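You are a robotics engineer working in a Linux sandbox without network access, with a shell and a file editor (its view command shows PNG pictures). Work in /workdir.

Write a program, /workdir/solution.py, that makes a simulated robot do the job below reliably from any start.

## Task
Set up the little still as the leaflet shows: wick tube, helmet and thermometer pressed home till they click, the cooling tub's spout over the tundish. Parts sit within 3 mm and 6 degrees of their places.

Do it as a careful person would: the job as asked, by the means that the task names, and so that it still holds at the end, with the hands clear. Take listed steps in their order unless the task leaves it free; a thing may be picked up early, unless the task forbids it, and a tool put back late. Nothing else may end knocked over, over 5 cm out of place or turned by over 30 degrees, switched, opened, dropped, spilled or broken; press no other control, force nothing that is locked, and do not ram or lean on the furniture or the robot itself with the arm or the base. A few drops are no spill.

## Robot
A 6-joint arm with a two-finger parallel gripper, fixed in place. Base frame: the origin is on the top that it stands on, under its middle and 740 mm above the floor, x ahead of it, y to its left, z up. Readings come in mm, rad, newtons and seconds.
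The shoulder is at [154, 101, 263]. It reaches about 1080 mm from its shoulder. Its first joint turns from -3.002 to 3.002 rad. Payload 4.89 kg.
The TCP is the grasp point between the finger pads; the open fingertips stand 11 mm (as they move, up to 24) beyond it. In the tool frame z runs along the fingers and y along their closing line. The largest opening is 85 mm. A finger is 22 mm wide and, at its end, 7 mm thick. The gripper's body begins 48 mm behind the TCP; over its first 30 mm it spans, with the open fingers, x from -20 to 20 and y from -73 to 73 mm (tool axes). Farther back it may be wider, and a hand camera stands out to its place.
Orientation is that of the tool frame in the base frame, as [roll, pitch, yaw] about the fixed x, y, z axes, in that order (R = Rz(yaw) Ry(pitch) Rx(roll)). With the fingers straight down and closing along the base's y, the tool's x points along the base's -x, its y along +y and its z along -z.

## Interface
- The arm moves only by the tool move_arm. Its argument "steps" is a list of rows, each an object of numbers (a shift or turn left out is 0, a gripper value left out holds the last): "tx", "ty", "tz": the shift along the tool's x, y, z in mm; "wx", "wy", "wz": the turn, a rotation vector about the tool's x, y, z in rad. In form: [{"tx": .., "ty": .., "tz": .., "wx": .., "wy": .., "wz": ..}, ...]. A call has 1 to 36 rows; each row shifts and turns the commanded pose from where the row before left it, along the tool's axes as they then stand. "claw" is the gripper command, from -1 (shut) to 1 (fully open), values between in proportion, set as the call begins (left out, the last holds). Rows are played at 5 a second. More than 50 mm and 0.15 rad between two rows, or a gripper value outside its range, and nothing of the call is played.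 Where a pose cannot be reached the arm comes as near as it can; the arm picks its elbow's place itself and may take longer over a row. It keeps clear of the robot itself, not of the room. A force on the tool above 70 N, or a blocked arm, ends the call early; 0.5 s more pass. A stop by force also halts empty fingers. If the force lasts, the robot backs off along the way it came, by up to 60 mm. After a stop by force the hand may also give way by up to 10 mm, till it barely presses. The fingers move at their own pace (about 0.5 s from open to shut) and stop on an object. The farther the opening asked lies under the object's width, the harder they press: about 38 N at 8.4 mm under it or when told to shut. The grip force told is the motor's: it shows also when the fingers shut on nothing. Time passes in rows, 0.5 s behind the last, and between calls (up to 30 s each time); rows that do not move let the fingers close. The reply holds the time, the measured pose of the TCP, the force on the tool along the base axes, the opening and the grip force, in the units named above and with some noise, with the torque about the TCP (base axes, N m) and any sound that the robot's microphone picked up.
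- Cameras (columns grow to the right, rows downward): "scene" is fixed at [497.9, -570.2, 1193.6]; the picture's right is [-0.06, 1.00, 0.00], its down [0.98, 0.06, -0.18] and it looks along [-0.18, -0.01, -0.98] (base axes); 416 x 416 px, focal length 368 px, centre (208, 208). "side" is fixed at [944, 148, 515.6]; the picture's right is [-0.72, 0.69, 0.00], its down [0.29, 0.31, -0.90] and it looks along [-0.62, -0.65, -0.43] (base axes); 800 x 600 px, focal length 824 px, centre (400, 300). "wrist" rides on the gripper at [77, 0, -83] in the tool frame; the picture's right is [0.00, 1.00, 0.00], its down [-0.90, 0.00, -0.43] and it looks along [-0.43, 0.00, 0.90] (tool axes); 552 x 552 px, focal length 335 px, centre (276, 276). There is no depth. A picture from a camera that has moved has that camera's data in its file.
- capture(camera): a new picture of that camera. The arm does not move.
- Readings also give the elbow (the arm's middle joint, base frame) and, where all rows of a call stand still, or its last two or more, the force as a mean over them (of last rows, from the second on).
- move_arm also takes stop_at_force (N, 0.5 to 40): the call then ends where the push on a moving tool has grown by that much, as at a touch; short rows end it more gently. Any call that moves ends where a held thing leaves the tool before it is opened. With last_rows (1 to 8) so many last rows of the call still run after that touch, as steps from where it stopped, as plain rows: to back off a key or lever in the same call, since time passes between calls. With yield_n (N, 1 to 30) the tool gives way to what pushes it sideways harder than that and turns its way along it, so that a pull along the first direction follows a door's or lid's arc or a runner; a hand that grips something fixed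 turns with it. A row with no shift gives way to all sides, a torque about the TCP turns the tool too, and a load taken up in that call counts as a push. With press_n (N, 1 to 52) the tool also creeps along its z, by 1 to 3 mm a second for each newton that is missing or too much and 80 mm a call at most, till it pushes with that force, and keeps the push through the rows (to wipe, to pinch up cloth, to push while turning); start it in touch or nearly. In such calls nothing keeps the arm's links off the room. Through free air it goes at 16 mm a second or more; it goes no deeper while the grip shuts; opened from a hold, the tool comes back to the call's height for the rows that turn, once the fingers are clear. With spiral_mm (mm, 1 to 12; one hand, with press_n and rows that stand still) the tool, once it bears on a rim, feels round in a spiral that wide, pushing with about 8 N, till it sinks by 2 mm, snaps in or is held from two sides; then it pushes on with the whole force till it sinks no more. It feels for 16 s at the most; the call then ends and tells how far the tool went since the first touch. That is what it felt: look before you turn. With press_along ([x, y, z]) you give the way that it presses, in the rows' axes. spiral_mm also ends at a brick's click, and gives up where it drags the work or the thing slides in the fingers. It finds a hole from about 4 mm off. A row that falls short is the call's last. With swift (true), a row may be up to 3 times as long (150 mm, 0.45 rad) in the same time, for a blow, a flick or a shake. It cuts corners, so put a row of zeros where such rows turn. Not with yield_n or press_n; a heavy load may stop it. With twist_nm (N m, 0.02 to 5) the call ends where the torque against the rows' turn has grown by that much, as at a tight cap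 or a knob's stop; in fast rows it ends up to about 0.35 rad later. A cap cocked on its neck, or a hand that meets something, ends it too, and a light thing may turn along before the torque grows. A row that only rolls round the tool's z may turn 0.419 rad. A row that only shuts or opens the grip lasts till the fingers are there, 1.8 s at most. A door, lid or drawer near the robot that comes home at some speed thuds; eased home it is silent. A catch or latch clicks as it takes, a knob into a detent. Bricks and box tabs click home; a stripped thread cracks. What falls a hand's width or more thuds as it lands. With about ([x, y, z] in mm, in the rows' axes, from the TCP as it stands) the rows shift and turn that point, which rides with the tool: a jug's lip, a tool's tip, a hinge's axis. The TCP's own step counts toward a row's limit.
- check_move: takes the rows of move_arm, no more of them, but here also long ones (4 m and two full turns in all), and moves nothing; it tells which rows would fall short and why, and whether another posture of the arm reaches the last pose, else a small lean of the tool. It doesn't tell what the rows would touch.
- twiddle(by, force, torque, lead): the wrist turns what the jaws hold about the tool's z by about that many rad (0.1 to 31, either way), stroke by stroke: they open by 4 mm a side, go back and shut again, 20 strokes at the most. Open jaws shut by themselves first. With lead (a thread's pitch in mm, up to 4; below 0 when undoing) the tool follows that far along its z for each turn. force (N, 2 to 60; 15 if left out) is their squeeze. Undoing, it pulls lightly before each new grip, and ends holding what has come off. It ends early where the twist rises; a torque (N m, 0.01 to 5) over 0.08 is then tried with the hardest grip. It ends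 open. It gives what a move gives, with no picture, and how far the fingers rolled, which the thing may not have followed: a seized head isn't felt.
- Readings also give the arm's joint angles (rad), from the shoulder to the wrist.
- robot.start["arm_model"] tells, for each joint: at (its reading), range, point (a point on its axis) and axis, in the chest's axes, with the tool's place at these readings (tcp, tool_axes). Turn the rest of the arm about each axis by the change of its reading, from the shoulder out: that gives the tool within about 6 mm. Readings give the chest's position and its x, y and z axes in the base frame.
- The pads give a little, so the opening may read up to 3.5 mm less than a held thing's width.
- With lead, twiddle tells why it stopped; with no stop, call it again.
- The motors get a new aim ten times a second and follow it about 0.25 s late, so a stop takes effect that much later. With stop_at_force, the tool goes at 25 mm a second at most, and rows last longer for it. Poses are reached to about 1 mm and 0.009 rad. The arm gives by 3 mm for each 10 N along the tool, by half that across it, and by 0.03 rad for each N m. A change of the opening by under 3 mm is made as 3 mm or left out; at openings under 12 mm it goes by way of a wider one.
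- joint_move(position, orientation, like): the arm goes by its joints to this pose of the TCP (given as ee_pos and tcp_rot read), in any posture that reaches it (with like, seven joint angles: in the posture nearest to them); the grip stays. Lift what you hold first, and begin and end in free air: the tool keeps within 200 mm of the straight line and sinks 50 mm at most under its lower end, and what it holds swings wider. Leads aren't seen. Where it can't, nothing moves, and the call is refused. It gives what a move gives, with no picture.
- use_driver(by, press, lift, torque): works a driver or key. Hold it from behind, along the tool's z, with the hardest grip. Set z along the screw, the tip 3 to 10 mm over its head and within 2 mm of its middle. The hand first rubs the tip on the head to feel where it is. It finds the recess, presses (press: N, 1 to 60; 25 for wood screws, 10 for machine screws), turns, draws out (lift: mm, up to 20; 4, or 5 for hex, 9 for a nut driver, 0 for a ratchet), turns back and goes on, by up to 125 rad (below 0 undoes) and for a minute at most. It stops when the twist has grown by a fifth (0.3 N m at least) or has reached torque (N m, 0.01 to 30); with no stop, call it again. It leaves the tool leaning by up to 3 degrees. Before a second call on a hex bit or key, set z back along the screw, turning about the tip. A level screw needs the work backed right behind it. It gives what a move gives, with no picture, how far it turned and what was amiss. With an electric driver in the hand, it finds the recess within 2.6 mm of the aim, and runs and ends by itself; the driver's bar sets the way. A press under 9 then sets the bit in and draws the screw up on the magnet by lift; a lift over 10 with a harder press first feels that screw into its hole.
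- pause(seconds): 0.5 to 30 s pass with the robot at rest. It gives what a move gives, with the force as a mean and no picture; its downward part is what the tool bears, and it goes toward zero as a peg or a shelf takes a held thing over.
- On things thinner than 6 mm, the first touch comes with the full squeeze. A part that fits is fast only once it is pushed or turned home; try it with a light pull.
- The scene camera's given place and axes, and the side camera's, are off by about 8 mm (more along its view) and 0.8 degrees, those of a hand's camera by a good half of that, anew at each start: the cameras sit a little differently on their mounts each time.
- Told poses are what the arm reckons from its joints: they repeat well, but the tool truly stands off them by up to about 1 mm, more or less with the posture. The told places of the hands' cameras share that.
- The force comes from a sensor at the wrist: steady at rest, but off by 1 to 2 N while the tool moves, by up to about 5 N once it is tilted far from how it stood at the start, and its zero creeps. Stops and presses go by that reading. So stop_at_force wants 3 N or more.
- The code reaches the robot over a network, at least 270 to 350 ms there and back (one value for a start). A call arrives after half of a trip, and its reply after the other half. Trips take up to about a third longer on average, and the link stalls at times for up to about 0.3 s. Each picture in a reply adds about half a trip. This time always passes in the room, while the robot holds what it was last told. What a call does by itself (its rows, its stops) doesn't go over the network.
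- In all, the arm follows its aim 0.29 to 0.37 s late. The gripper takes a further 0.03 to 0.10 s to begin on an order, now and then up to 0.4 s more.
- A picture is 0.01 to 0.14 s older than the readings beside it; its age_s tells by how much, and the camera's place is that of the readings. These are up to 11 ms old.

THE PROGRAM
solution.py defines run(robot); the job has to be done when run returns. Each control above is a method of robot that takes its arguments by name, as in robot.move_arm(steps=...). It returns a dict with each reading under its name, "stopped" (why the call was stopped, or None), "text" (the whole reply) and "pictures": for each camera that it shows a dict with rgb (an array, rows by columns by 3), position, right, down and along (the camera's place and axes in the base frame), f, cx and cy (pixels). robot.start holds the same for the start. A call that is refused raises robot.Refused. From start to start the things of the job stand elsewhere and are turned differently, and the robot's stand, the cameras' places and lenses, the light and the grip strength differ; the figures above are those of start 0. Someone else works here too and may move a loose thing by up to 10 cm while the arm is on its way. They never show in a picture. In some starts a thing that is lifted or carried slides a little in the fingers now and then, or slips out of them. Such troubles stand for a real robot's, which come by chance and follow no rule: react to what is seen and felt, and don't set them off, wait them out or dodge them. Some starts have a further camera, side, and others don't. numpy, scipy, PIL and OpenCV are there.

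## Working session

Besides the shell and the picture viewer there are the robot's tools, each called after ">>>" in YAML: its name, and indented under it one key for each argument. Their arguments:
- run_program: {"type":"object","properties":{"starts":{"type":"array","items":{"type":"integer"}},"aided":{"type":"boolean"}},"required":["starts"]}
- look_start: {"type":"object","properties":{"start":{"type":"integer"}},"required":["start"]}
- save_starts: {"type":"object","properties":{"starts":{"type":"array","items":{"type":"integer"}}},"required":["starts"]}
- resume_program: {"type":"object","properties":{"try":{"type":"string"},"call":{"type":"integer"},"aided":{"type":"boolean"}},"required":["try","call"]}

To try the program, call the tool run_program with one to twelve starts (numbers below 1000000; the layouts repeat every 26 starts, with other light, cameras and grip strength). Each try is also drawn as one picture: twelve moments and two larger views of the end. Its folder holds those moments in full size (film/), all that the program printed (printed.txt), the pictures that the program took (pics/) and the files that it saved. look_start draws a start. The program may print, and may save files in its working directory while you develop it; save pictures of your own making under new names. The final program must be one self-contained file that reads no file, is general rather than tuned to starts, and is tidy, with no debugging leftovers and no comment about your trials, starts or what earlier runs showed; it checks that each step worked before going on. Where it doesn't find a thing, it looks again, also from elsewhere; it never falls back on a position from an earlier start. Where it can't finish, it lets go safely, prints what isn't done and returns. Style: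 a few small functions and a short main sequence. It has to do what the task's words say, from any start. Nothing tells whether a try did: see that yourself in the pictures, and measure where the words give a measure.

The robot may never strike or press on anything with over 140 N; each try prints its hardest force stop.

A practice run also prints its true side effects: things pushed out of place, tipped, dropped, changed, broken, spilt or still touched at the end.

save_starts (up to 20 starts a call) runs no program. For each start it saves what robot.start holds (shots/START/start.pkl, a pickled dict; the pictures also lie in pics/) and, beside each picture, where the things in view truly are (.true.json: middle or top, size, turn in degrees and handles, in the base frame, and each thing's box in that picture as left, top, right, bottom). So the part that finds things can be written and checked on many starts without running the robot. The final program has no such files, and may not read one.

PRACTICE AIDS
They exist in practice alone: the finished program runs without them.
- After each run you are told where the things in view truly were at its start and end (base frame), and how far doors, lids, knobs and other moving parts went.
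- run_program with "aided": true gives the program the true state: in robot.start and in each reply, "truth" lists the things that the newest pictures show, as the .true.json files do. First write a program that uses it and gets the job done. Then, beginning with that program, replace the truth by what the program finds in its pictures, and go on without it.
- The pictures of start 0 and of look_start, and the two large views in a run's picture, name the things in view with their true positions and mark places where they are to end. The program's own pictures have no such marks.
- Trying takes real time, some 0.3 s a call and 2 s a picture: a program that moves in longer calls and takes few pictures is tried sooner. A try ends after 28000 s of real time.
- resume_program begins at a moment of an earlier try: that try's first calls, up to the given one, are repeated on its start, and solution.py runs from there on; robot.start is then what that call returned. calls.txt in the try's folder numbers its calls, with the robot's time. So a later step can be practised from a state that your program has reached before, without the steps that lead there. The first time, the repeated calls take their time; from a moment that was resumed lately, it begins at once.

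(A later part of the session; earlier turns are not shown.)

```bash
cd /workdir && cat src/a_head.py src/b_model.py src/c_parts.py
```

```text
"""Sets up the little still in the leaflet's order.

Every part has a surface model. The wrist camera, calibrated on the base board, fits these
models to edges and colours; grasps and paths are chosen clear of everything that was found.
Lengths are in mm, angles in rad, and poses are 4 x 4 matrices in the robot's base frame.
"""
import copy
import heapq
import itertools
from contextlib import suppress
from dataclasses import dataclass, replace
from functools import lru_cache

import cv2
import numpy as np
from scipy import ndimage
from scipy.optimize import linear_sum_assignment
from scipy.spatial import ConvexHull
from scipy.spatial.transform import Rotation

UP = np.array([0.0, 0.0, 1.0])


class Trouble(Exception):
    """A step did not work out."""


# ---------------------------------------------------------------- poses

def frame(at=(0, 0, 0), turn=(0, 0, 0)):
    """The pose at a point, turned by a rotation vector."""
    pose = np.eye(4)
    pose[:3, :3] = cv2.Rodrigues(np.array(turn, float))[0]
    pose[:3, 3] = at
    return pose


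def spin(angle):
    return frame(turn=(0, 0, angle))


def pitch(angle):
    return frame(turn=(0, angle, 0))


def raised(pose, height):
    return frame((0, 0, height)) @ pose


def backed(tool, distance):
    return tool @ frame((0, 0, -distance))


def apply(pose, points):
    return np.asarray(points) @ pose[:3, :3].T + pose[:3, 3]


def inverse(pose):
    return np.linalg.inv(pose)


def unit(vectors):
    return vectors / (np.linalg.norm(vectors, axis=-1, keepdims=True) + 1e-12)


def turn_between(a, b):
    """The rotation vector from pose a to pose b, in a's axes."""
    return cv2.Rodrigues(a[:3, :3].T @ b[:3, :3])[0].ravel()


def apart(a, b):
    """The distance and the angle between two poses."""
    return np.linalg.norm(a[:3, 3] - b[:3, 3]), np.linalg.norm(turn_between(a, b))


def tilt_of(pose):
    return np.arccos(np.clip(pose[2, 2], -1, 1))


def heading(vector):
    return np.arctan2(vector[1], vector[0])


def wrap(angle, period=2 * np.pi):
    return (angle + period / 2) % period - period / 2


def spread(weights, count):
    """Indices of `count` samples, evenly spread by weight."""
    total = np.cumsum(weights)
    return np.searchsorted(total, (np.arange(count) + 0.5) / count * total[-1])


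# ---------------------------------------------------------------- surface models

WOOD, BROWN, COPPER, BRASS, PALE, GREEN, BLUE, DARK = range(8)


def resample(path, step):
    """Points along a polyline, its corners kept, and the leg that each gap belongs to."""
    path = np.array(path, float)
    counts = np.ceil(np.linalg.norm(np.diff(path, axis=0), axis=1) / step).astype(int)
    points = [np.linspace(a, b, n, endpoint=False) for a, b, n in zip(path, path[1:], counts)]
    return np.vstack(points + [path[-1:]]), np.repeat(np.arange(len(counts)), counts)


def lathe(profile, paint, at=(0, 0, 0), step=0.8):
    """A (radius, height) profile turned round z; `paint` is one colour, or one for each leg."""
    points, legs = resample(profile, step)
    angle = np.linspace(0, 2 * np.pi, max(24, int(2 * np.pi * points[:, 0].max() / step)) + 1)
    radius, height = points[:, :1], points[:, 1:]
    grid = np.dstack([radius * np.cos(angle), radius * np.sin(angle), height + 0 * angle])
    return grid + at, np.broadcast_to(paint, len(profile) - 1)[legs]


def tube(path, radius, paint, across=(0, 1, 0)):
    """A round tube along a path that never runs in the direction `across`."""
    points, _ = resample(path, 0.8)
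    along = unit(np.gradient(points, axis=0))
    u = unit(np.cross(along, across))
    angle = np.linspace(0, 2 * np.pi, 25)[:, None]
    ring = u[:, None] * np.cos(angle) + np.cross(along, u)[:, None] * np.sin(angle)
    return points[:, None] + radius * ring, np.full(len(points) - 1, paint)


def slab(length, width, height, paint, pose=np.eye(4), bevel=0.1, step=2.0):
    """A box that stands on the xy plane of `pose`."""
    half = np.array([length, width]) / 2
    outline, _ = resample(np.array([(1, 1), (-1, 1), (-1, -1), (1, -1), (1, 1)]) * half, step)
    middle = half.min() - 0.1
    rows, _ = resample([(middle, 0), (0, 0), (0, height - bevel), (bevel, height), (middle, height)], step)
    grid = np.array([np.c_[outline * (1 - inset / half), np.full(len(outline), z)] for inset, z in rows])
    return apply(pose, grid), np.full(len(rows) - 1, paint)


def facets(grid, paint):
    """The faces of a closed grid, and its edges with the normals on either side."""
    cross = np.cross(grid[:-1, 1:] - grid[1:, :-1], grid[1:, 1:] - grid[:-1, :-1])
    normal = unit(cross)
    paint = np.broadcast_to(paint[:, None], normal.shape[:2])
    centre = (grid[:-1, 1:] + grid[1:, :-1] + grid[1:, 1:] + grid[:-1, :-1]) / 4
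    faces = np.dstack([centre, normal, np.linalg.norm(cross, axis=2) / 2, paint])
    rings = np.dstack([grid[1:-1, :-1], grid[1:-1, 1:], normal[:-1], normal[1:], paint[:-1] != paint[1:]])
    ribs = np.dstack([grid[:-1, :-1], grid[1:, :-1], normal, np.roll(normal, 1, axis=1), 0 * paint])
    edges = np.vstack([rings.reshape(-1, 13), ribs.reshape(-1, 13)])
    marked = (np.sum(edges[:, 6:9] * edges[:, 9:12], axis=1) < 1 - 1e-6) | (edges[:, 12] > 0)
    return faces.reshape(-1, 8), edges[marked].astype(np.float32)


class Shape:
    """A rigid surface: tells its distance, its outline and colours as seen from a point, and what it hides."""

    def __init__(self, *pieces):
        faces, edges = (np.vstack(group) for group in zip(*(facets(*piece) for piece in pieces)))
        self.read_faces(faces)
        self.read_edges(edges)
        self.lugs = self.portion(lambda points: self.distance(apply(spin(2.6), points)) > 1.5)
        self.round = not len(self.lugs.faces)

    def read_faces(self, faces):
        points = faces[:, :3]
        self.middle, self.half = (points.max(0) + points.min(0)) / 2, np.ptp(points, axis=0) / 2
        self.centroid = np.average(points, axis=0, weights=faces[:, 6])
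        self.reach = np.linalg.norm(points - self.middle, axis=1).max()
        self.hull = points[ConvexHull(points).vertices]
        self.spacing = 2 + self.reach / 30
        spaced = np.unique((points // self.spacing) @ (1e6, 1e3, 1), return_index=True)[1]
        self.cloud, self.cloud_paints = points[spaced], faces[spaced, 7].astype(int)
        shuffled = faces[np.random.default_rng(0).permutation(len(faces))]
        paints = shuffled[:, 7].astype(int)
        self.faces = shuffled[spread(shuffled[:, 6] / np.sqrt(np.bincount(paints, shuffled[:, 6])[paints]), 400)]
        self.grain = max(1.0, self.reach / 75)
        self.low = points.min(0) - 8 * self.grain
        cells = np.rint((points - self.low) / self.grain).astype(int)
        self.solid = np.zeros(cells.max(0) + 9, bool)
        self.solid[tuple(cells.T)] = True
        self.field = ndimage.distance_transform_edt(~self.solid, self.grain).astype(np.float32)

    def read_edges(self, edges):
        self.at = (edges[:, :3] + edges[:, 3:6]) / 2
        self.run = edges[:, 3:6] - edges[:, :3]
        self.sides = np.stack([edges[:, 6:9], edges[:, 9:12]])
        self.planes = np.sum(self.sides * self.at, axis=2)
        self.crease = (np.sum(self.sides[0] * self.sides[1], axis=1) < 0.85) | (edges[:, 12] > 0)

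    def portion(self, wanted):
        """The same solid, with only the outline and the faces at the wanted points."""
        part, keep = copy.copy(self), wanted(self.at)
        part.at, part.run, part.crease = self.at[keep], self.run[keep], self.crease[keep]
        part.sides, part.planes = self.sides[:, keep], self.planes[:, keep]
        part.faces = self.faces[wanted(self.faces[:, :3])]
        return part

    def distance(self, points):
        """How far points lie from the surface. This and the next methods work in the shape's own frame."""
        cells = (points - self.low) / self.grain
        inside = np.clip(cells, 0, np.subtract(self.solid.shape, 1))
        beyond = np.linalg.norm(cells - inside, axis=1) * self.grain
        return np.hypot(ndimage.map_coordinates(self.field, inside.T, order=1), beyond)

    def hides(self, points, eye):
        """Which points lie behind the surface."""
        rays = eye - points + 1e-6
        walls = (self.middle + np.outer((-1, 1), self.half + self.grain)[:, None] - points) / rays
        first, last = walls.min(axis=0).max(axis=1, initial=0), walls.max(axis=0).min(axis=1, initial=1)
        hidden = first < last
        if hidden.any():
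            starts = (points + first[:, None] * rays - self.low)[hidden] / self.grain + 0.5
            runs = ((last - first)[:, None] * rays)[hidden] / self.grain
            shares = np.linspace(0, 1, int(np.abs(runs).max() / 0.6) + 2, dtype=np.float32)[1:, None, None]
            cells = (starts.T.astype(np.float32) + shares * runs.T.astype(np.float32)).astype(np.int32)
            hidden[hidden] = self.solid[cells[:, 0], cells[:, 1], cells[:, 2]].any(axis=0)
        return hidden

    def outline(self, eye, count):
        """Points and directions along the rims and limbs that show."""
        front = self.sides @ eye.astype(np.float32) > self.planes
        drawn = np.flatnonzero((front[0] != front[1]) | (self.crease & front[0]))
        drawn = drawn[spread(np.linalg.norm(self.run[drawn], axis=1), count)] if len(drawn) else drawn
        lifted = self.at[drawn] + 1.5 * self.grain * unit(self.sides[0, drawn] + self.sides[1, drawn])
        drawn = drawn[~self.hides(lifted, eye)]
        return self.at[drawn], unit(self.run[drawn])

    def patches(self, eye, up, count):
        """Points and paints on the faces that show, but for pale walls: they mirror the table."""
        faces = self.faces[:count]
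        facing = np.sum(faces[:, 3:6] * unit(eye - faces[:, :3]), axis=1)
        faces = faces[(facing > 0.3) & ((faces[:, 7] != PALE) | (faces[:, 3:6] @ up > 0.3))]
        faces = faces[~self.hides(faces[:, :3] + 1.5 * self.grain * faces[:, 3:6], eye)]
        return faces[:, :3], faces[:, 7].astype(int)


# ---------------------------------------------------------------- the still's parts

ROUND = 24
BURNER_RING, PEDESTAL, FLASK_RING = (-72.5, 12.8, 0), (87.5, 12.8, 0), (87.5, -47.2, 0)


def ring(inner, outer, low, high, paint, at=(0, 0, 0), chamfer=1.0):
    profile = [(outer, low), (outer, high), (inner + chamfer, high), (inner, high - chamfer), (inner, low)]
    return lathe(profile, paint, at)


def threefold(radius):
    return [(radius * np.cos(a), radius * np.sin(a), 0) for a in np.radians((90, 210, 330))]


def board_shape():
    screws = [lathe([(4.1, 16), (4.1, 17.7), (0, 17.7)], PALE, (x, y, 0)) for x in (-125.6, 125.6) for y in (-65.5, 65.5)]
    sockets = [ring(3.8, 7.9, 16, 25, BRASS, np.add(at, BURNER_RING)) for at in threefold(46)]
    pedestal = lathe([(20.8, 16), (12.7, 28), (12.7, 88.4), (33.6, 88.4), (33.6, 99), (31.1, 99), (29.6, 97.5),
                      (29.6, 92.3), (0, 92.3)], [BROWN] * 2 + [BRASS] * 6, PEDESTAL)
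    return Shape(slab(274.5, 153.6, 16.2, BROWN, bevel=1.2), pedestal, *screws, *sockets,
                 ring(23.1, 27, 16, 22, BRASS, BURNER_RING), ring(19.4, 23.1, 16, 22, BRASS, FLASK_RING))


def rack_shape():
    sockets = [ring(outer - 4.5, outer, 8, top, WOOD, (x, -59.8, 0))
               for x, outer, top in ((-4, 7.2, 19), (51, 8.9, 13), (101, 8.4, 19), (169, 8.2, 18.5))]
    return Shape(slab(219, 105, 8, WOOD, frame((86, -32, 0)), 0.5, 1.5), *sockets,
                 ring(5, 9.7, 8, 58, WOOD), ring(5, 9.7, 8, 27.5, WOOD, (160, 0, 0)))


def leaflet_shape():
    sheet = frame((0, -96.5, 0), (1.083, 0, 0)) @ frame((0, 151, -3))
    plan = slab(110, 66, 1, COPPER, sheet @ frame((141, -101.5, 3)), step=3)
    prop = slab(390, 256, 3, PALE, frame((0, 68, 127), (1.77, 0, 0)), step=3)
    return Shape(slab(420, 302, 3, PALE, sheet, step=3), slab(420, 193, 2, PALE, step=3), plan, prop)


def stand_shape():
    """The robot's own plate, foot and mast."""
    return Shape(slab(280, 359, 38, DARK, frame((13, -39, 66)), step=5),
                 lathe([(135, 0), (135, 66)], DARK, step=5),
                 lathe([(85, 100), (85, 340), (0, 340)], DARK, (60, 0, 0), step=5),
                 lathe([(27, 100), (27, 800), (0, 800)], DARK, (-85, -180, 0), step=5))


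def wall_shape():
    return Shape(slab(2000, 20, 700, PALE, step=12))


def burner_shape():
    return Shape(lathe([(0, 0), (21, 0), (22, 1), (22, 20), (9.6, 26.5), (9.6, 31), (5.5, 31), (4.5, 29.6),
                        (4.5, 24), (0, 24)], PALE))


def wick_shape():
    return Shape(lathe([(0, 0), (3, 0), (4, 1), (4, 5.4), (8, 5.4), (8, 14.8), (2.8, 14.8), (2.8, 19), (0, 19)],
                       [BRASS] * 6 + [PALE] * 2, step=0.5))


def trivet_shape():
    legs = [lathe([(0, 0), (2, 0), (3, 1), (3, 62)], DARK, at) for at in threefold(46)]
    return Shape(lathe([(37, 62), (50, 62), (50, 70), (39, 70), (37, 68), (37, 62)], DARK), *legs)


def boiler_shape():
    return Shape(lathe([(0, 0), (34, 0), (36, 2), (36, 6), (45.5, 6), (49, 16), (49, 24.4), (49.6, 25), (49, 25.6),
                        (48.5, 36), (42, 48), (28, 57), (28, 72), (24.5, 72), (23, 70.5), (23, 54), (20, 54),
                        (20, 40), (0, 20)], COPPER))


def sieve_shape():
    return Shape(lathe([(0, 0), (22, 0), (22, 3), (2.9, 3), (2.9, 20.4), (6, 20.4), (6, 31), (0, 31)], PALE))


def helmet_shape():
    return Shape(lathe([(0, 0), (21, 0), (22.4, 1.5), (22.4, 8), (25, 8), (28.5, 16), (29.6, 24), (27.5, 34),
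                        (21.8, 44.2), (10.1, 52.5), (10.1, 70), (8, 70), (5, 66.8), (5, 52), (0, 52)],
                       [COPPER] * 9 + [BRASS] * 5))


def flask_shape():
    return Shape(lathe([(0, 0), (17.8, 0), (18, 1.5), (18, 26), (9, 36.3), (9, 44), (4.8, 44), (4.8, 30), (0, 30)], GREEN))


def tundish_shape():
    return Shape(lathe([(0, 0), (2.7, 0), (3.7, 1.5), (3.7, 12.8), (15.2, 22.6), (15.2, 31.1), (13.3, 31.1),
                        (13.3, 23.5), (1.7, 12.3), (0, 12.3)], [PALE] * 5 + [BLUE] + [PALE] * 3, step=0.6))


def tub_shape():
    body = lathe([(0, 0), (28, 0), (29, 1), (29, 68), (26.9, 68), (26.9, 6), (26.3, 4.3), (25, 3.3), (23, 3), (0, 3)],
                 [PALE] * 4 + [BLUE] * 5)
    spout = tube([(29, 0, 16.2), (54.6, 0, 14.8), (58.4, 0, 13.3), (59.8, 0, 10), (59.8, 0, 5.2)], 3, BRASS)
    return Shape(body, spout, ring(3.5, 8.5, 3, 10.5, BRASS, chamfer=2.4))


def worm_shape():
    turns = np.linspace(0, 4, 49)
    helix = np.c_[18.1 * np.cos(2 * np.pi * turns), 18.1 * np.sin(2 * np.pi * turns), 13.6 + 9.9 * turns]
    collar = lathe([(0, 58), (3, 58), (3, 63.3), (10.1, 63.3), (10.1, 84), (8, 84), (5, 80.8), (5, 66), (0, 66)],
                   [COPPER] * 2 + [BRASS] * 6)
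    return Shape(collar, tube([(0, 0, 10.8), *helix, (0, 0, 58.5)], 2.8, COPPER, UP),
                 lathe([(0, 0), (2, 0), (3, 1), (3, 12), (0, 13)], COPPER))


def pipe_shape():
    head = lathe([(0, 0), (3.5, 0), (4.3, 1), (4.3, 32.5), (7.5, 32.5), (7.5, 57.5), (4, 57.5), (2.5, 55.8),
                  (2.5, 46.5), (0, 46.5)], [COPPER] * 3 + [BRASS] * 6)
    bend = [(6, 0, 38.8), (60, 0, 42.7), (150.8, 0, 22.7), (156.5, 0, 18.5), (160, 0, 10.8), (160, 0, -31.5)]
    return Shape(head, tube(bend, 4.35, COPPER))


def thermometer_shape():
    return Shape(lathe([(0, 0), (1.4, 0), (2, 0.8), (2, 11), (14, 14), (14, 24), (0, 24)], PALE, step=0.6))


@dataclass(eq=False)
class Thing:
    """Something on the table; for a part, also how it is held and where it belongs."""
    name: str
    shape: Shape
    grips: list = ()            # (pose whose y is the closing line, width, drawback)
    base: "Thing" = None        # what it is put on
    seat: tuple = (0, 0, 0)     # where its foot belongs, in the base's frame
    entry: float = 0.0          # how deep it sinks into its seat
    slack: float = 3.0          # if it first bears higher over its seat than this, it is on a rim
    fold: int = ROUND           # in how many turns about its axis it fits
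    facing: float = 0.0         # its turn on its base
    bridges_to: "Thing" = None  # what takes its other end
    clicks: bool = False
    top: float = 0.0            # the height of its flat top, if parts may lie on it
    holder: bool = False        # whether loose parts may stand in its sockets
    printed: bool = False       # whether it shows pictures in every paint
    pose: np.ndarray = None
    lost_at: np.ndarray = None  # where it was last, while its pose is not known
    seated: bool = False
    tries: int = 0

    @property
    def middle(self):
        return apply(self.pose, self.shape.middle)

    @property
    def crown(self):
        """The top of its axis, in its own frame."""
        return UP * (self.shape.middle[2] + self.shape.half[2])

    @property
    def due(self):
        """Whether all that it is to rest on is in place."""
        return all(host.seated for host in (self.base, self.bridges_to) if host)

    @property
    def home(self):
        """The pose in which it belongs."""
        at = apply(self.base.pose, self.seat)
        toward = self.bridges_to.pose[:3, 3] - at if self.bridges_to else self.base.pose[:3, 0]
        return frame(at) @ spin(heading(toward) + self.facing)

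    def lose(self):
        self.lost_at, self.pose = self.middle, None

    def likenesses(self, pose):
        """The poses that are as good as this one."""
        return np.array([pose @ spin(2 * np.pi * k / self.fold) for k in range(self.fold)])

    def nearest(self, pose, wanted):
        """Of the poses that are as good as this one, the one nearest to the wanted one."""
        turn = heading((inverse(pose) @ wanted)[:3, 0])
        return pose @ spin(turn if self.fold == ROUND else turn - wrap(turn, 2 * np.pi / self.fold))


def waist(height, width, drawback=0.0, turn=0.0):
    """A grip across a part's axis."""
    return frame((0, 0, height), (0, 0, turn)), width, drawback


def still_parts(board):
    """The parts in the leaflet's order."""
    circle = np.radians(np.arange(0, 360, 15))
    on_ring = [(spin(turn) @ frame((0, 42.8, 66)) @ spin(flip), 14.5, 0) for turn in circle[:8] for flip in (0, np.pi)]
    on_ring += [(spin(turn) @ frame((0, 43.5, 66), (flip, 0, 0)), 8, 4) for turn in circle[2:7:2] for flip in (-np.pi / 2, np.pi / 2)]
    spout_in_sight = [waist(54, 58, 1.5 + 1.5 * np.cos(turn), turn) for turn in circle]
    on_bend = [(frame((x, 0, z), (0, slope, 0)) @ spin(flip) @ frame(turn=(roll, 0, 0)) @ pitch(np.pi / 2), 8.8, drawback)
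               for x, z, slope, drawback in ((62, 42.2, 0, 0), (44, 41.5, -0.07, 0.3), (80, 38.3, 0.217, 0.5))
               for flip in (0, np.pi) for roll in circle[::6] if x != 62 or abs(np.sin(roll)) < 0.5]
    burner = Thing("burner", burner_shape(), [waist(14, 44)], board, (*BURNER_RING[:2], 16), 6)
    wick = Thing("wick tube", wick_shape(), [waist(9.8, 16)], burner, (0, 0, 26), 5, clicks=True)
    trivet = Thing("trivet", trivet_shape(), on_ring, board, (*BURNER_RING[:2], 16), 9, fold=3)
    boiler = Thing("boiler", boiler_shape(), [waist(66, 56), waist(3, 72, 12)], trivet, (0, 0, 64), 6)
    sieve = Thing("sieve", sieve_shape(), [waist(26, 12), waist(1.5, 44, 8)], boiler, (0, 0, 54), 18)
    helmet = Thing("helmet", helmet_shape(), [waist(62, 20), waist(24, 59, 2)], boiler, (0, 0, 62), 23, 6, clicks=True)
    flask = Thing("flask", flask_shape(), [waist(19, 36)], board, (*FLASK_RING[:2], 16), 6)
    tundish = Thing("tundish", tundish_shape(), [waist(26, 30)], flask, (0, 0, 30), 14)
    tub = Thing("tub", tub_shape(), spout_in_sight, board, (*PEDESTAL[:2], 92), 7, fold=1, facing=-np.pi / 2)
    worm = Thing("worm", worm_shape(), [waist(75, 20.4), waist(33, 42, 2)], tub, (0, 0, 4), 65)
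    pipe = Thing("swan neck", pipe_shape(), on_bend, helmet, (0, 0, 51.5), 18, 6, fold=1, bridges_to=worm)
    thermometer = Thing("thermometer", thermometer_shape(), [waist(19, 28)], pipe, (0, 0, 46.5), 11, 9.5, clicks=True)
    return [burner, wick, trivet, boiler, sieve, helmet, flask, tundish, tub, worm, pipe, thermometer]
```

```bash
cd /workdir && cat src/d_view.py src/e_find.py
```

```text
# ---------------------------------------------------------------- pictures

TWISTS = np.diag([1, 1, 1, 0.03, 0.03, 0.03])
ON_TABLE = TWISTS[[0, 1, 5]]


def packed(image, kind=np.uint8):
    """A map in whole 255ths, to save memory."""
    return np.rint(255 * image).astype(kind)


def sample(image, pixels):
    """Bilinear samples of a packed map at (..., 2) pixel places; 0 outside of it."""
    places = pixels.reshape(-1, pixels.shape[-2], 2).astype(np.float32)
    values = cv2.remap(image, places, None, cv2.INTER_LINEAR)
    return values.reshape(pixels.shape[:-1] + image.shape[2:]) / np.float32(255)


# For each paint, the mean and the spread of (hue, saturation, brightness) against the table's wood.
TONES = np.array([[(0.01, 0.00, -0.1), (0.03, 0.05, 0.45)],
                  [(0.11, -0.07, -0.35), (0.03, 0.07, 0.35)],
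                  [(0.36, 0.28, -0.8), (0.14, 0.17, 0.55)],
                  [(-0.06, 0.45, -0.5), (0.07, 0.22, 0.5)],
                  [(-0.04, -0.25, 0.1), (0.035, 0.07, 0.4)],
                  [(-0.55, 0.12, -0.5), (0.22, 0.10, 0.5)],
                  [(-0.12, -0.55, -1.0), (0.13, 0.17, 0.6)],
                  [(0.00, -0.22, -1.2), (0.04, 0.11, 0.45)]], np.float32)


def tones(rgb):
    """Hue, saturation and brightness, on scales where light and colour cast only shift them."""
    red, green, blue = np.moveaxis(np.log(rgb + 8), -1, 0)
    return np.stack([red - green - 0.42 * (green - blue), green - blue, (red + green + blue) / 3], axis=-1)


def wood_colour(rgb):
    """The table's colour: of the warm colours that fill much of a picture, the yellowest."""
    pixels = rgb[::2, ::2].reshape(-1, 3).astype(np.float32)
    red, green, blue = pixels.T
    pixels = pixels[(red < 246) & (green > 60) & (green > 1.2 * blue) & (red > green)]
    hue, saturation, _ = tones(pixels).T
    alike = hue < np.percentile(hue, 40)
    for _ in range(3):
        alike = np.hypot((hue - np.median(hue[alike])) / 0.03, (saturation - np.median(saturation[alike])) / 0.07) < 1
    return np.median(pixels[alike], axis=0)


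def paint_map(rgb, wood):
    """How likely each pixel shows each paint; overexposed channels are read as wood would have them."""
    glare = np.clip(1.1 * cv2.medianBlur(rgb[..., 2].copy(), 121), 225, 252)
    rgb = cv2.GaussianBlur(rgb.astype(np.float32), (0, 0), 0.8)
    for channel in (1, 0):
        burnt = (rgb[..., channel] > 246) & (rgb[..., 2] < glare)
        rgb[burnt, channel] = np.maximum(rgb[burnt, channel], rgb[burnt, channel + 1] * wood[channel] / wood[channel + 1])
    shades = tones(rgb) - tones(wood)
    odds = np.dstack([(1 + (shades - mean) ** 2 @ width ** -2 / 8) ** -5.5 / width.prod() for mean, width in TONES])
    return odds / odds.sum(axis=-1, keepdims=True)


def lenient(paints):
    """Glints and reflections mix paints up, so whatever isn't wood counts a little for each of them."""
    return 0.8 * paints + 0.2 * paints[..., COPPER:].sum(axis=-1, keepdims=True)


def edge_field(rgb):
    """Edge strength, 0 to 1 whatever the contrast, as a vector at twice the edge's angle."""
    lab = cv2.cvtColor(rgb.astype(np.float32) / 255, cv2.COLOR_RGB2Lab)
    lab = np.dstack([cv2.GaussianBlur(lab[..., 0], (0, 0), 0.6), 1.3 * cv2.GaussianBlur(lab[..., 1:], (0, 0), 0.9)])
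    gx, gy = (cv2.Scharr(lab, -1, dx, 1 - dx) / 32 for dx in (1, 0))
    field = np.dstack([(gx * gx - gy * gy).sum(2), 2 * (gx * gy).sum(2)])
    size = np.sqrt(np.hypot(field[..., 0], field[..., 1]))
    local = cv2.GaussianBlur(cv2.dilate(size, np.ones((3, 3))), (0, 0), 1.5)
    return field / (local[..., None] ** 2 + 1.5 ** 2)


def hidden(points, eye, things):
    """Which points lie behind any of the things."""
    behind, rays = np.zeros(len(points), bool), unit(eye - points)
    for thing in things:
        away = eye - thing.middle
        if away @ away - np.max(rays @ away) ** 2 < thing.shape.reach ** 2:
            back = inverse(thing.pose)
            behind |= thing.shape.hides(apply(back, points + 2 * rays), apply(back, eye))
    return behind


class View:
    """One picture, with its camera's pose and the maps that models are matched against."""

    def __init__(self, picture, mount=None, opening=None, wood=None):
        self.rgb, self.focal = picture["rgb"], picture["f"]
        self.centre = np.array([picture["cx"], picture["cy"]]) - 0.5
        self.told = frame(picture["position"])
        self.told[:3, :3] = Rotation.from_matrix(np.transpose([picture[k] for k in ("right", "down", "along")])).as_matrix()
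        self.mount = np.eye(4) if mount is None else mount
        self.wood = wood_colour(self.rgb) if wood is None else wood
        self.edges, self.paints = packed(edge_field(self.rgb), np.int16), packed(paint_map(self.rgb, self.wood))
        self.soft_edges = cv2.GaussianBlur(3 * self.edges // 2, (0, 0), 1.0)
        self.free = packed(np.ones(self.rgb.shape[:2]))
        if opening is not None:
            self.blank_hand(opening)

    def blank_hand(self, opening):
        """Takes the gripper out of the picture."""
        for corners in hand_corners(opening, 6):
            pixels = self.pixels(apply(inverse(LENS @ self.mount), corners))
            cv2.fillConvexPoly(self.free, cv2.convexHull(np.clip(pixels, -4000, 4000).astype(np.int32)), 0)
        self.free = cv2.erode(self.free, np.ones((5, 5)))

    @property
    def pose(self):
        return self.told @ self.mount

    def pixels(self, points):
        """Where points in the camera's own frame show."""
        return self.focal * points[..., :2] / np.maximum(points[..., 2:], 1) + self.centre

    def project(self, points):
        return self.pixels(apply(inverse(self.pose), points))

    def scale(self, point):
        """Pixels to the mm at a point."""
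        return self.focal / np.linalg.norm(point - self.pose[:3, 3])

    def open_to(self, points, others):
        """Which points show in this picture, past the gripper and the other things."""
        if not len(points):
            return np.zeros(0, bool)
        return (sample(self.free, self.project(points)[None])[0] > 0.99) & ~hidden(points, self.pose[:3, 3], others)

    def outline(self, shape, pose, others, count):
        """A placed shape's outline points that show, and their normals in the picture."""
        points, runs = shape.outline(apply(inverse(pose), self.pose[:3, 3]), count)
        points, runs = apply(pose, points), runs @ pose[:3, :3].T
        seen = self.open_to(points, others)
        points, runs = points[seen], runs[seen]
        along = unit(self.project(points + 0.1 * runs) - self.project(points))
        return points, along[:, ::-1] * (1, -1)

    def patches(self, shape, pose, others, count):
        """A placed shape's surface points that show, and their paints."""
        points, paints = shape.patches(apply(inverse(pose), self.pose[:3, 3]), pose[2, :3], count)
        points = apply(pose, points)
        seen = self.open_to(points, others)
        return points[seen], paints[seen]

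    def unexplained(self, known):
        """The paint map without the paints that known things account for."""
        paints = self.paints * (self.free[..., None] > 0) / np.float32(255)
        for thing in known:
            pixels = np.rint(self.project(apply(thing.pose, thing.shape.cloud))).astype(int)
            inside = np.all((pixels >= 0) & (pixels < self.free.shape[::-1]), axis=1)
            marks = np.zeros(paints.shape, np.uint8)
            marks[(*pixels[inside].T[::-1], slice(None) if thing.printed else thing.shape.cloud_paints[inside])] = 1
            size = 3 + 2 * int(0.8 * thing.shape.spacing * self.scale(thing.middle))
            paints[cv2.dilate(marks, np.ones((size, size))) > 0] = 0
        return paints


def edge_match(field, pixels, normals):
    """How well the edges at these pixels run across the normals, -1 to 1."""
    doubled = np.c_[normals[:, 0] ** 2 - normals[:, 1] ** 2, 2 * normals[:, 0] * normals[:, 1]]
    return np.sum(sample(field, pixels) * doubled, axis=-1)


def edge_targets(view, points, normals, span):
    """For each outline point, the best edge within `span` pixels across it, and its strength."""
    offsets = np.linspace(-1.5, 1.5, 25) * span
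    pixels = view.project(points)
    match = edge_match(view.edges, pixels + offsets[:, None, None] * normals, normals)
    peaks = (match[1:-1] >= match[:-2]) & (match[1:-1] >= match[2:])
    merit = peaks * match[1:-1] * np.exp(-0.5 * (offsets[1:-1, None] / span) ** 2)
    best, each = merit.argmax(0), np.arange(len(points))
    before, top, after = (match[best + k, each] for k in range(3))
    shift = np.clip(0.5 * (after - before) / (2 * top - before - after + 1e-6), -0.5, 0.5)
    offset = offsets[best + 1] + shift * (offsets[1] - offsets[0])
    return pixels + offset[:, None] * normals, np.clip(merit.max(0), 0, 0.7)


def edge_pairs(shape, pose, views, others, count, span):
    """For each view that shows a shape: (view, outline points, normals, edges found, their strengths)."""
    outlines = [(view, *view.outline(shape, pose, others, count)) for view in views]
    return [(*outline, *edge_targets(*outline, span)) for outline in outlines if len(outline[1]) > 8]


def robust_step(misses, weights, softness, hold, gone):
    """The parameters that minimise `misses(parameters)`, outliers weighted down.

    `hold` pulls each parameter back to where it was before it had moved by `gone`.
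    """
    step = np.zeros(len(gone))
    base = misses(step)
    slope = np.transpose([(misses(0.01 * row) - base) / 0.01 for row in np.eye(len(step))])
    for _ in range(4):
        pull = slope.T * weights / (1 + ((base + slope @ step) / softness) ** 2)
        step = -np.linalg.solve(pull @ slope + np.diag(0.3 + hold + 0 * step), pull @ base + hold * gone)
    return step


def nudged(pose, twist, about):
    """A pose shifted by twist[:3] and turned by twist[3:] (base axes) about a point."""
    return frame(about + twist[:3], twist[3:]) @ frame(-about) @ pose


def fit(shape, pose, views, freedoms, others=(), spans=(4, 3, 2, 1.5, 1, 1), count=300, hold=0.0):
    """Moves a shape onto the pictures' edges; `freedoms` are the twists that it may follow."""
    gone = np.zeros(len(freedoms))
    for span in spans:
        about, pairs = apply(pose, shape.middle), edge_pairs(shape, pose, views, others, count, span)
        if not pairs:
            break

        def misses(step):
            move = nudged(np.eye(4), step @ freedoms, about)
            return np.concatenate([np.sum((view.project(apply(move, points)) - targets) * normals, axis=1)
                                   for view, points, normals, targets, _ in pairs])

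        step = robust_step(misses, np.concatenate([pair[4] for pair in pairs]), span / 2, np.asarray(hold), gone)
        pose, gone = nudged(pose, step @ freedoms, about), gone + step
    return pose


# ---------------------------------------------------------------- finding things

def grid(half_length, half_width, step):
    """Points on the xy plane, in rows and columns."""
    xs, ys = (step * np.arange(-(half // step), half // step + 1) for half in (half_length, half_width))
    return np.dstack([*np.meshgrid(xs, ys), np.zeros((len(ys), len(xs)))])


def floor_under(points, supports):
    """The height of the table, the rack or the board at these points."""
    height = np.zeros(points.shape[:-1])
    for support in supports:
        local = apply(inverse(support.pose), points) - support.shape.middle
        height[np.all(np.abs(local[..., :2]) < support.shape.half[:2], axis=-1)] = support.top
    return height


def sag(shape, down, cone):
    """Of the directions round `down`, the one that brings a lying shape's weight lowest, and by how much."""
    downs = unit(down + cone * np.vstack([np.zeros(3), np.random.default_rng(0).uniform(-1, 1, (400, 3))]))
    heights = np.max((shape.hull - shape.centroid) @ downs.T, axis=0)
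    return downs[heights.argmin()], heights[0] - heights.min()


def grounded(shape, down):
    """The pose of a shape on the xy plane, its middle over the origin, with this direction of its own pointing down."""
    pose = pitch(np.arccos(-down[2])) @ spin(-heading(down) * (down[2] > -1))
    return frame(-apply(pose, shape.middle) * (1, 1, 0) - UP * apply(pose, shape.hull)[:, 2].min()) @ pose


@lru_cache
def rests(shape):
    """The ways in which a shape can lie on a level top, or very nearly; the upright one first."""
    found, tilts = [-UP], np.radians(np.arange(12, 193, 2))
    for roll in np.radians(np.arange(0, 1 if shape.round else 360, 30)):
        downs = apply(spin(roll), np.c_[np.sin(tilts), 0 * tilts, -np.cos(tilts)])
        heights = np.max((shape.hull - shape.centroid) @ downs.T, axis=0) + 0.1 * shape.reach * tilts
        for down in downs[3:-3][(heights == ndimage.minimum_filter1d(heights, 7))[3:-3]]:
            down = sag(shape, down, 0.04)[0]
            if sag(shape, down, 0.13)[1] < 1.4 and np.max(np.dot(found, down)) < 0.995:
                found.append(down)
    return [grounded(shape, down) for down in found]


def headings(shape, rest):
    """The turns about the vertical that are worth telling apart."""
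    if shape.round and abs(rest[2, 2]) > 0.99:
        return [0.0]
    return np.radians(np.arange(0, 360, 6 if shape.reach > 80 or (shape.reach > 50 and rest[2, 2] == 1) else 15))


@lru_cache(None)
def marks(shape, up):
    """Some points, with their paints, that show from above or aslant when this axis of the shape is up."""
    aside = unit(np.cross(up, (1, 2, 3)))
    eyes = [1e4 * apply(frame(turn=np.multiply(up, turn)), up + 0.7 * aside) for turn in np.arange(4) * np.pi / 2]
    points, paints = (np.concatenate(group) for group in zip(*(shape.patches(eye, up, 200) for eye in eyes)))
    chosen = spread(np.ones(len(points)), 48)
    return points[chosen], paints[chosen]


class Clues:
    """How much of each paint the pictures agree on, in level slices over a patch of the table."""

    def __init__(self, views, patch, half_sizes, step, known):
        self.patch, self.step, self.views = patch, step, views
        self.ground = apply(patch, grid(*half_sizes, step))
        self.ground[..., 2] = floor_under(self.ground, [thing for thing in known if thing.top])
        self.maps = [np.dstack([packed(lenient(view.unexplained(known))), view.free]) for view in views]
        self.slices = {}

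    def level(self, number):
        if number not in self.slices:
            points = self.ground + UP * number * 2 * self.step
            total = sum(sample(paints, view.project(points)) for view, paints in zip(self.views, self.maps))
            self.slices[number] = np.moveaxis(packed(total[..., :-1] / (total[..., -1:] + 0.5)), -1, 0).copy()
        return self.slices[number]

    def support(self, shape, rest):
        """For every spot, how well the paints there suit a shape that lies this way."""
        points, paints = marks(shape, tuple(rest[2, :3].round(3)))
        cells = np.rint(apply(rest, points) / self.step / (1, 1, 2)).astype(int)
        rows, columns = self.ground.shape[:2]
        rim = np.abs(cells).max()
        total = np.zeros((rows + 2 * rim, columns + 2 * rim), np.int16)
        for (x, y, z), paint in zip(cells, paints):
            total[rim - y:rim - y + rows, rim - x:rim - x + columns] += self.level(z)[paint]
        total = total[rim:rim + rows, rim:rim + columns] / np.float32(255 * len(cells))
        return packed(np.maximum(total - 0.6 * cv2.blur(total, (3 * rim, 3 * rim)), 0))

    def guesses(self, shape, ways, spots):
        """For the likeliest spots, the likeliest poses there."""
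        ways = [spin(turn) @ way for way in ways for turn in headings(shape, way)]
        maps = np.empty((len(ways), *self.ground.shape[:2]), np.uint8)
        for plane, way in zip(maps, ways):
            plane[:] = self.support(shape, way)
        best, near = maps.max(axis=0), int(shape.reach / self.step / 2) + 1
        least = max(8, best.max() / (spots + 1))
        for _ in range(spots):
            row, column = np.unravel_index(best.argmax(), best.shape)
            if best[row, column] < least:
                return
            window = np.s_[max(row - near, 0):row + near + 1, max(column - near, 0):column + near + 1]
            local = maps[(slice(None), *window)].reshape(len(ways), -1)
            places = self.ground[window].reshape(-1, 3)[local.argmax(axis=1)]
            yield [frame(places[k] - self.patch[:3, 3]) @ self.patch @ ways[k] for k in np.argsort(local.max(axis=1))[::-1][:240 // spots]]
            best[max(row - 2 * near, 0):row + 2 * near + 1, max(column - 2 * near, 0):column + 2 * near + 1] = 0


def agreement(shape, pose, views, others, shifts=np.zeros((1, 3))):
    """How well edges and paints bear a pose out, 0 to 1, for each of the shifts."""
    edges, paints = [np.zeros((len(shifts), 12))], [np.zeros((len(shifts), 4))]
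    for view in views:
        points, normals = view.outline(shape, pose, others, 120)
        if len(points):
            edges.append(edge_match(view.soft_edges, view.project(points + shifts[:, None]), normals))
        points, expected = view.patches(shape, pose, others, 100)
        if len(points):
            shown = lenient(sample(view.paints, view.project(points + shifts[:, None])))
            paints.append(shown[:, np.arange(len(points)), expected])
    return np.hstack(edges).mean(axis=1) * (0.3 + 0.7 * np.sqrt(np.hstack(paints).mean(axis=1)))


def calibrate(shape, pose, mount, views, spans):
    """Fits a shape's place on the table together with the camera mount that the views share."""
    for span in spans:
        for view in views:
            view.mount = mount
        about, pairs = apply(pose, shape.middle), edge_pairs(shape, pose, views, [], 900, span)

        def moved(step):
            return nudged(np.eye(4), step[:3] @ ON_TABLE, about), mount @ frame(step[3:6], step[6:] / 300)

        def misses(step):
            move, seat = moved(step)
            return np.concatenate([np.sum((view.pixels(apply(inverse(view.told @ seat) @ move, points)) - targets) * normals, axis=1)
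                                   for view, points, normals, targets, _ in pairs])

        move, mount = moved(robust_step(misses, np.concatenate([pair[4] for pair in pairs]), span / 2, 0, np.zeros(9)))
        pose = move @ pose
    return agreement(shape, pose, views, [])[0], pose, mount


def best_views(views, point, count=5):
    """The nearest of the views that show a point."""
    return sorted((view for view in views if view.open_to(point[None], [])[0]), key=lambda view: -view.scale(point))[:count]


def turned(shape, pose, views, others, widest=np.pi):
    """The pose turned about the shape's own axis, if its spout, legs or coil agree clearly better so."""
    if shape.round:
        return pose
    poses = [pose @ spin(turn) for turn in sorted(np.linspace(-widest, widest, 11 + 2 * int(40 * widest / np.pi)), key=abs)]
    scores = np.array([agreement(shape.lugs, pose, views, others)[0] for pose in poses])
    return poses[scores.argmax()] if scores.max() > scores[0] + 0.08 else pose


def combed(shape, views, patch, half_sizes, turns):
    """(agreement, pose) of the best of all upright poses on a patch."""
    shifts = grid(30, 30, 5).reshape(-1, 3) @ patch[:3, :3].T
    poses = [patch @ frame(at) @ spin(turn) for at in grid(*half_sizes, 60).reshape(-1, 3) for turn in turns]
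    scores = np.array([agreement(shape, pose, views, [], shifts) for pose in poses])
    poses = [fit(shape, frame(shifts[scores[k].argmax()]) @ poses[k], views, ON_TABLE) for k in np.argsort(-scores.max(axis=1))[:8]]
    return max(((agreement(shape, pose, views, [])[0], pose) for pose in poses), key=lambda sighting: sighting[0])


def sightings(shape, clues, known, ways, spots):
    """(agreement, pose) for the places where a shape may lie in one of these ways, the best first."""
    shifts = grid(3 * clues.step, 3 * clues.step, clues.step / 2).reshape(-1, 3)
    found = []
    for poses in clues.guesses(shape, ways, spots):
        views = best_views(clues.views, apply(poses[0], shape.middle))
        scores = np.array([agreement(shape, pose, views, known, shifts) for pose in poses])
        for k in np.argsort(-scores.max(axis=1))[:3]:
            pose = fit(shape, frame(shifts[scores[k].argmax()]) @ poses[k], views, ON_TABLE, known, (4, 3, 2, 1), 200)
            found.append((agreement(shape, pose, views, known)[0] * (1 if pose[2, 2] > 0.99 else 0.88), pose))
    return sorted(found, key=lambda sighting: -sighting[0])


def all_sightings(parts, clues, known, spots):
    """For each part its upright sightings, and tipped ones too unless an upright one is beyond doubt."""
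    hunches = {}
    for part in parts:
        found = sightings(part.shape, clues, known, rests(part.shape)[:1], spots)
        if not found or found[0][0] < (0.7 if part.shape.round else 0.5):
            found += sightings(part.shape, clues, known, rests(part.shape)[1:], spots)
        hunches[part] = sorted(found, key=lambda sighting: -sighting[0])
    return hunches


def refined(shape, pose, views, others):
    """A closer fit; a tipped thing may also lean and roll, given pictures from two sides."""
    if tilt_of(pose) > 0.1 and len(views) > 1:
        return fit(shape, pose, views, TWISTS, others, count=500, hold=(3, 3, 20, 10, 10, 3))
    return fit(shape, pose, views, ON_TABLE, others, count=500, hold=3)


def jogged(shape, pose, views, others, vigour=1.0):
    """The best of many fits from jogged poses: a thing may lean on another, and a coil fits in many false ways."""
    def merit(trial):
        return agreement(shape, trial, views, others)[0] + 0.02 * min(apply(trial, shape.hull)[:, 2].min() + 1, 0)

    chance, best = np.random.default_rng(0), merit(pose) + 0.05
    for size in np.linspace(vigour, 0.3, int(80 * vigour)):
        twist = size * chance.normal(size=6) * np.repeat((2, 5 / shape.reach), 3)
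        trial = nudged(pose @ spin(chance.choice((0, 2)) * chance.normal()), twist, apply(pose, shape.middle))
        trial = fit(shape, trial, views, TWISTS, others, (4, 3, 2, 1.5, 1), 250, (3, 3, 10, 1, 1, 1))
        score = merit(trial)
        if score > best:
            pose, best = trial, score
    return pose


def collides(shape, pose, things):
    """Whether a shape would be just where one of the things is, or one of the fittings on its top."""
    points = apply(pose, shape.cloud)
    return any(np.mean((thing.shape.distance(apply(inverse(thing.pose), points)) < 2.5) & (points[:, 2] > thing.top + 3)) > 0.12
               for thing in things if not thing.holder)


def share_out(hunches):
    """Pairs parts with places so that their sightings agree best on the whole; gives (part, agreement, pose)."""
    places, table = [], {}
    for row, (part, found) in enumerate(hunches.items()):
        for score, pose in found:
            middle = apply(pose, part.shape.middle)[:2]
            column = next((k for k, place in enumerate(places) if np.linalg.norm(place - middle) < 15), len(places))
            places[column:column + 1] = places[column:column + 1] or [middle]
            table.setdefault((row, column), (part, score, pose))
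    gains = np.zeros((len(hunches), len(places)))
    for cell, (_, score, _) in table.items():
        gains[cell] = max(score, 0) ** 4
    return [table[cell] for cell in zip(*linear_sum_assignment(gains, maximize=True)) if cell in table]


def identify(missing, views, patch, half_sizes, known, need, spots):
    """Gives a pose to those missing parts that show well enough on a patch; tells where the others may be."""
    if not missing:
        return []
    hunches = all_sightings(missing, Clues(views, patch, half_sizes, 3, known), known, spots)
    for part, score, pose in sorted(share_out(hunches), key=lambda share: -share[0].shape.reach):
        if score > need / 2:
            near = best_views(views, apply(pose, part.shape.middle))
            plain = refined(part.shape, turned(part.shape, pose, near, known), near, known)
            pose = jogged(part.shape, plain, near, known) if score < 0.5 and len(near) > 1 else plain
            score = max(agreement(part.shape, plain, near, known)[0], agreement(part.shape, pose, near, known)[0] - 0.09)
            if score > need and not collides(part.shape, pose, known):
                part.pose, known = pose, known + [part]
    left = [(score, part, pose) for part in missing if part.pose is None for score, pose in hunches[part]]
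    return [apply(pose, part.shape.middle) for _, part, pose in sorted(left, key=lambda hunch: -hunch[0])
            if not collides(part.shape, pose, known)]
```

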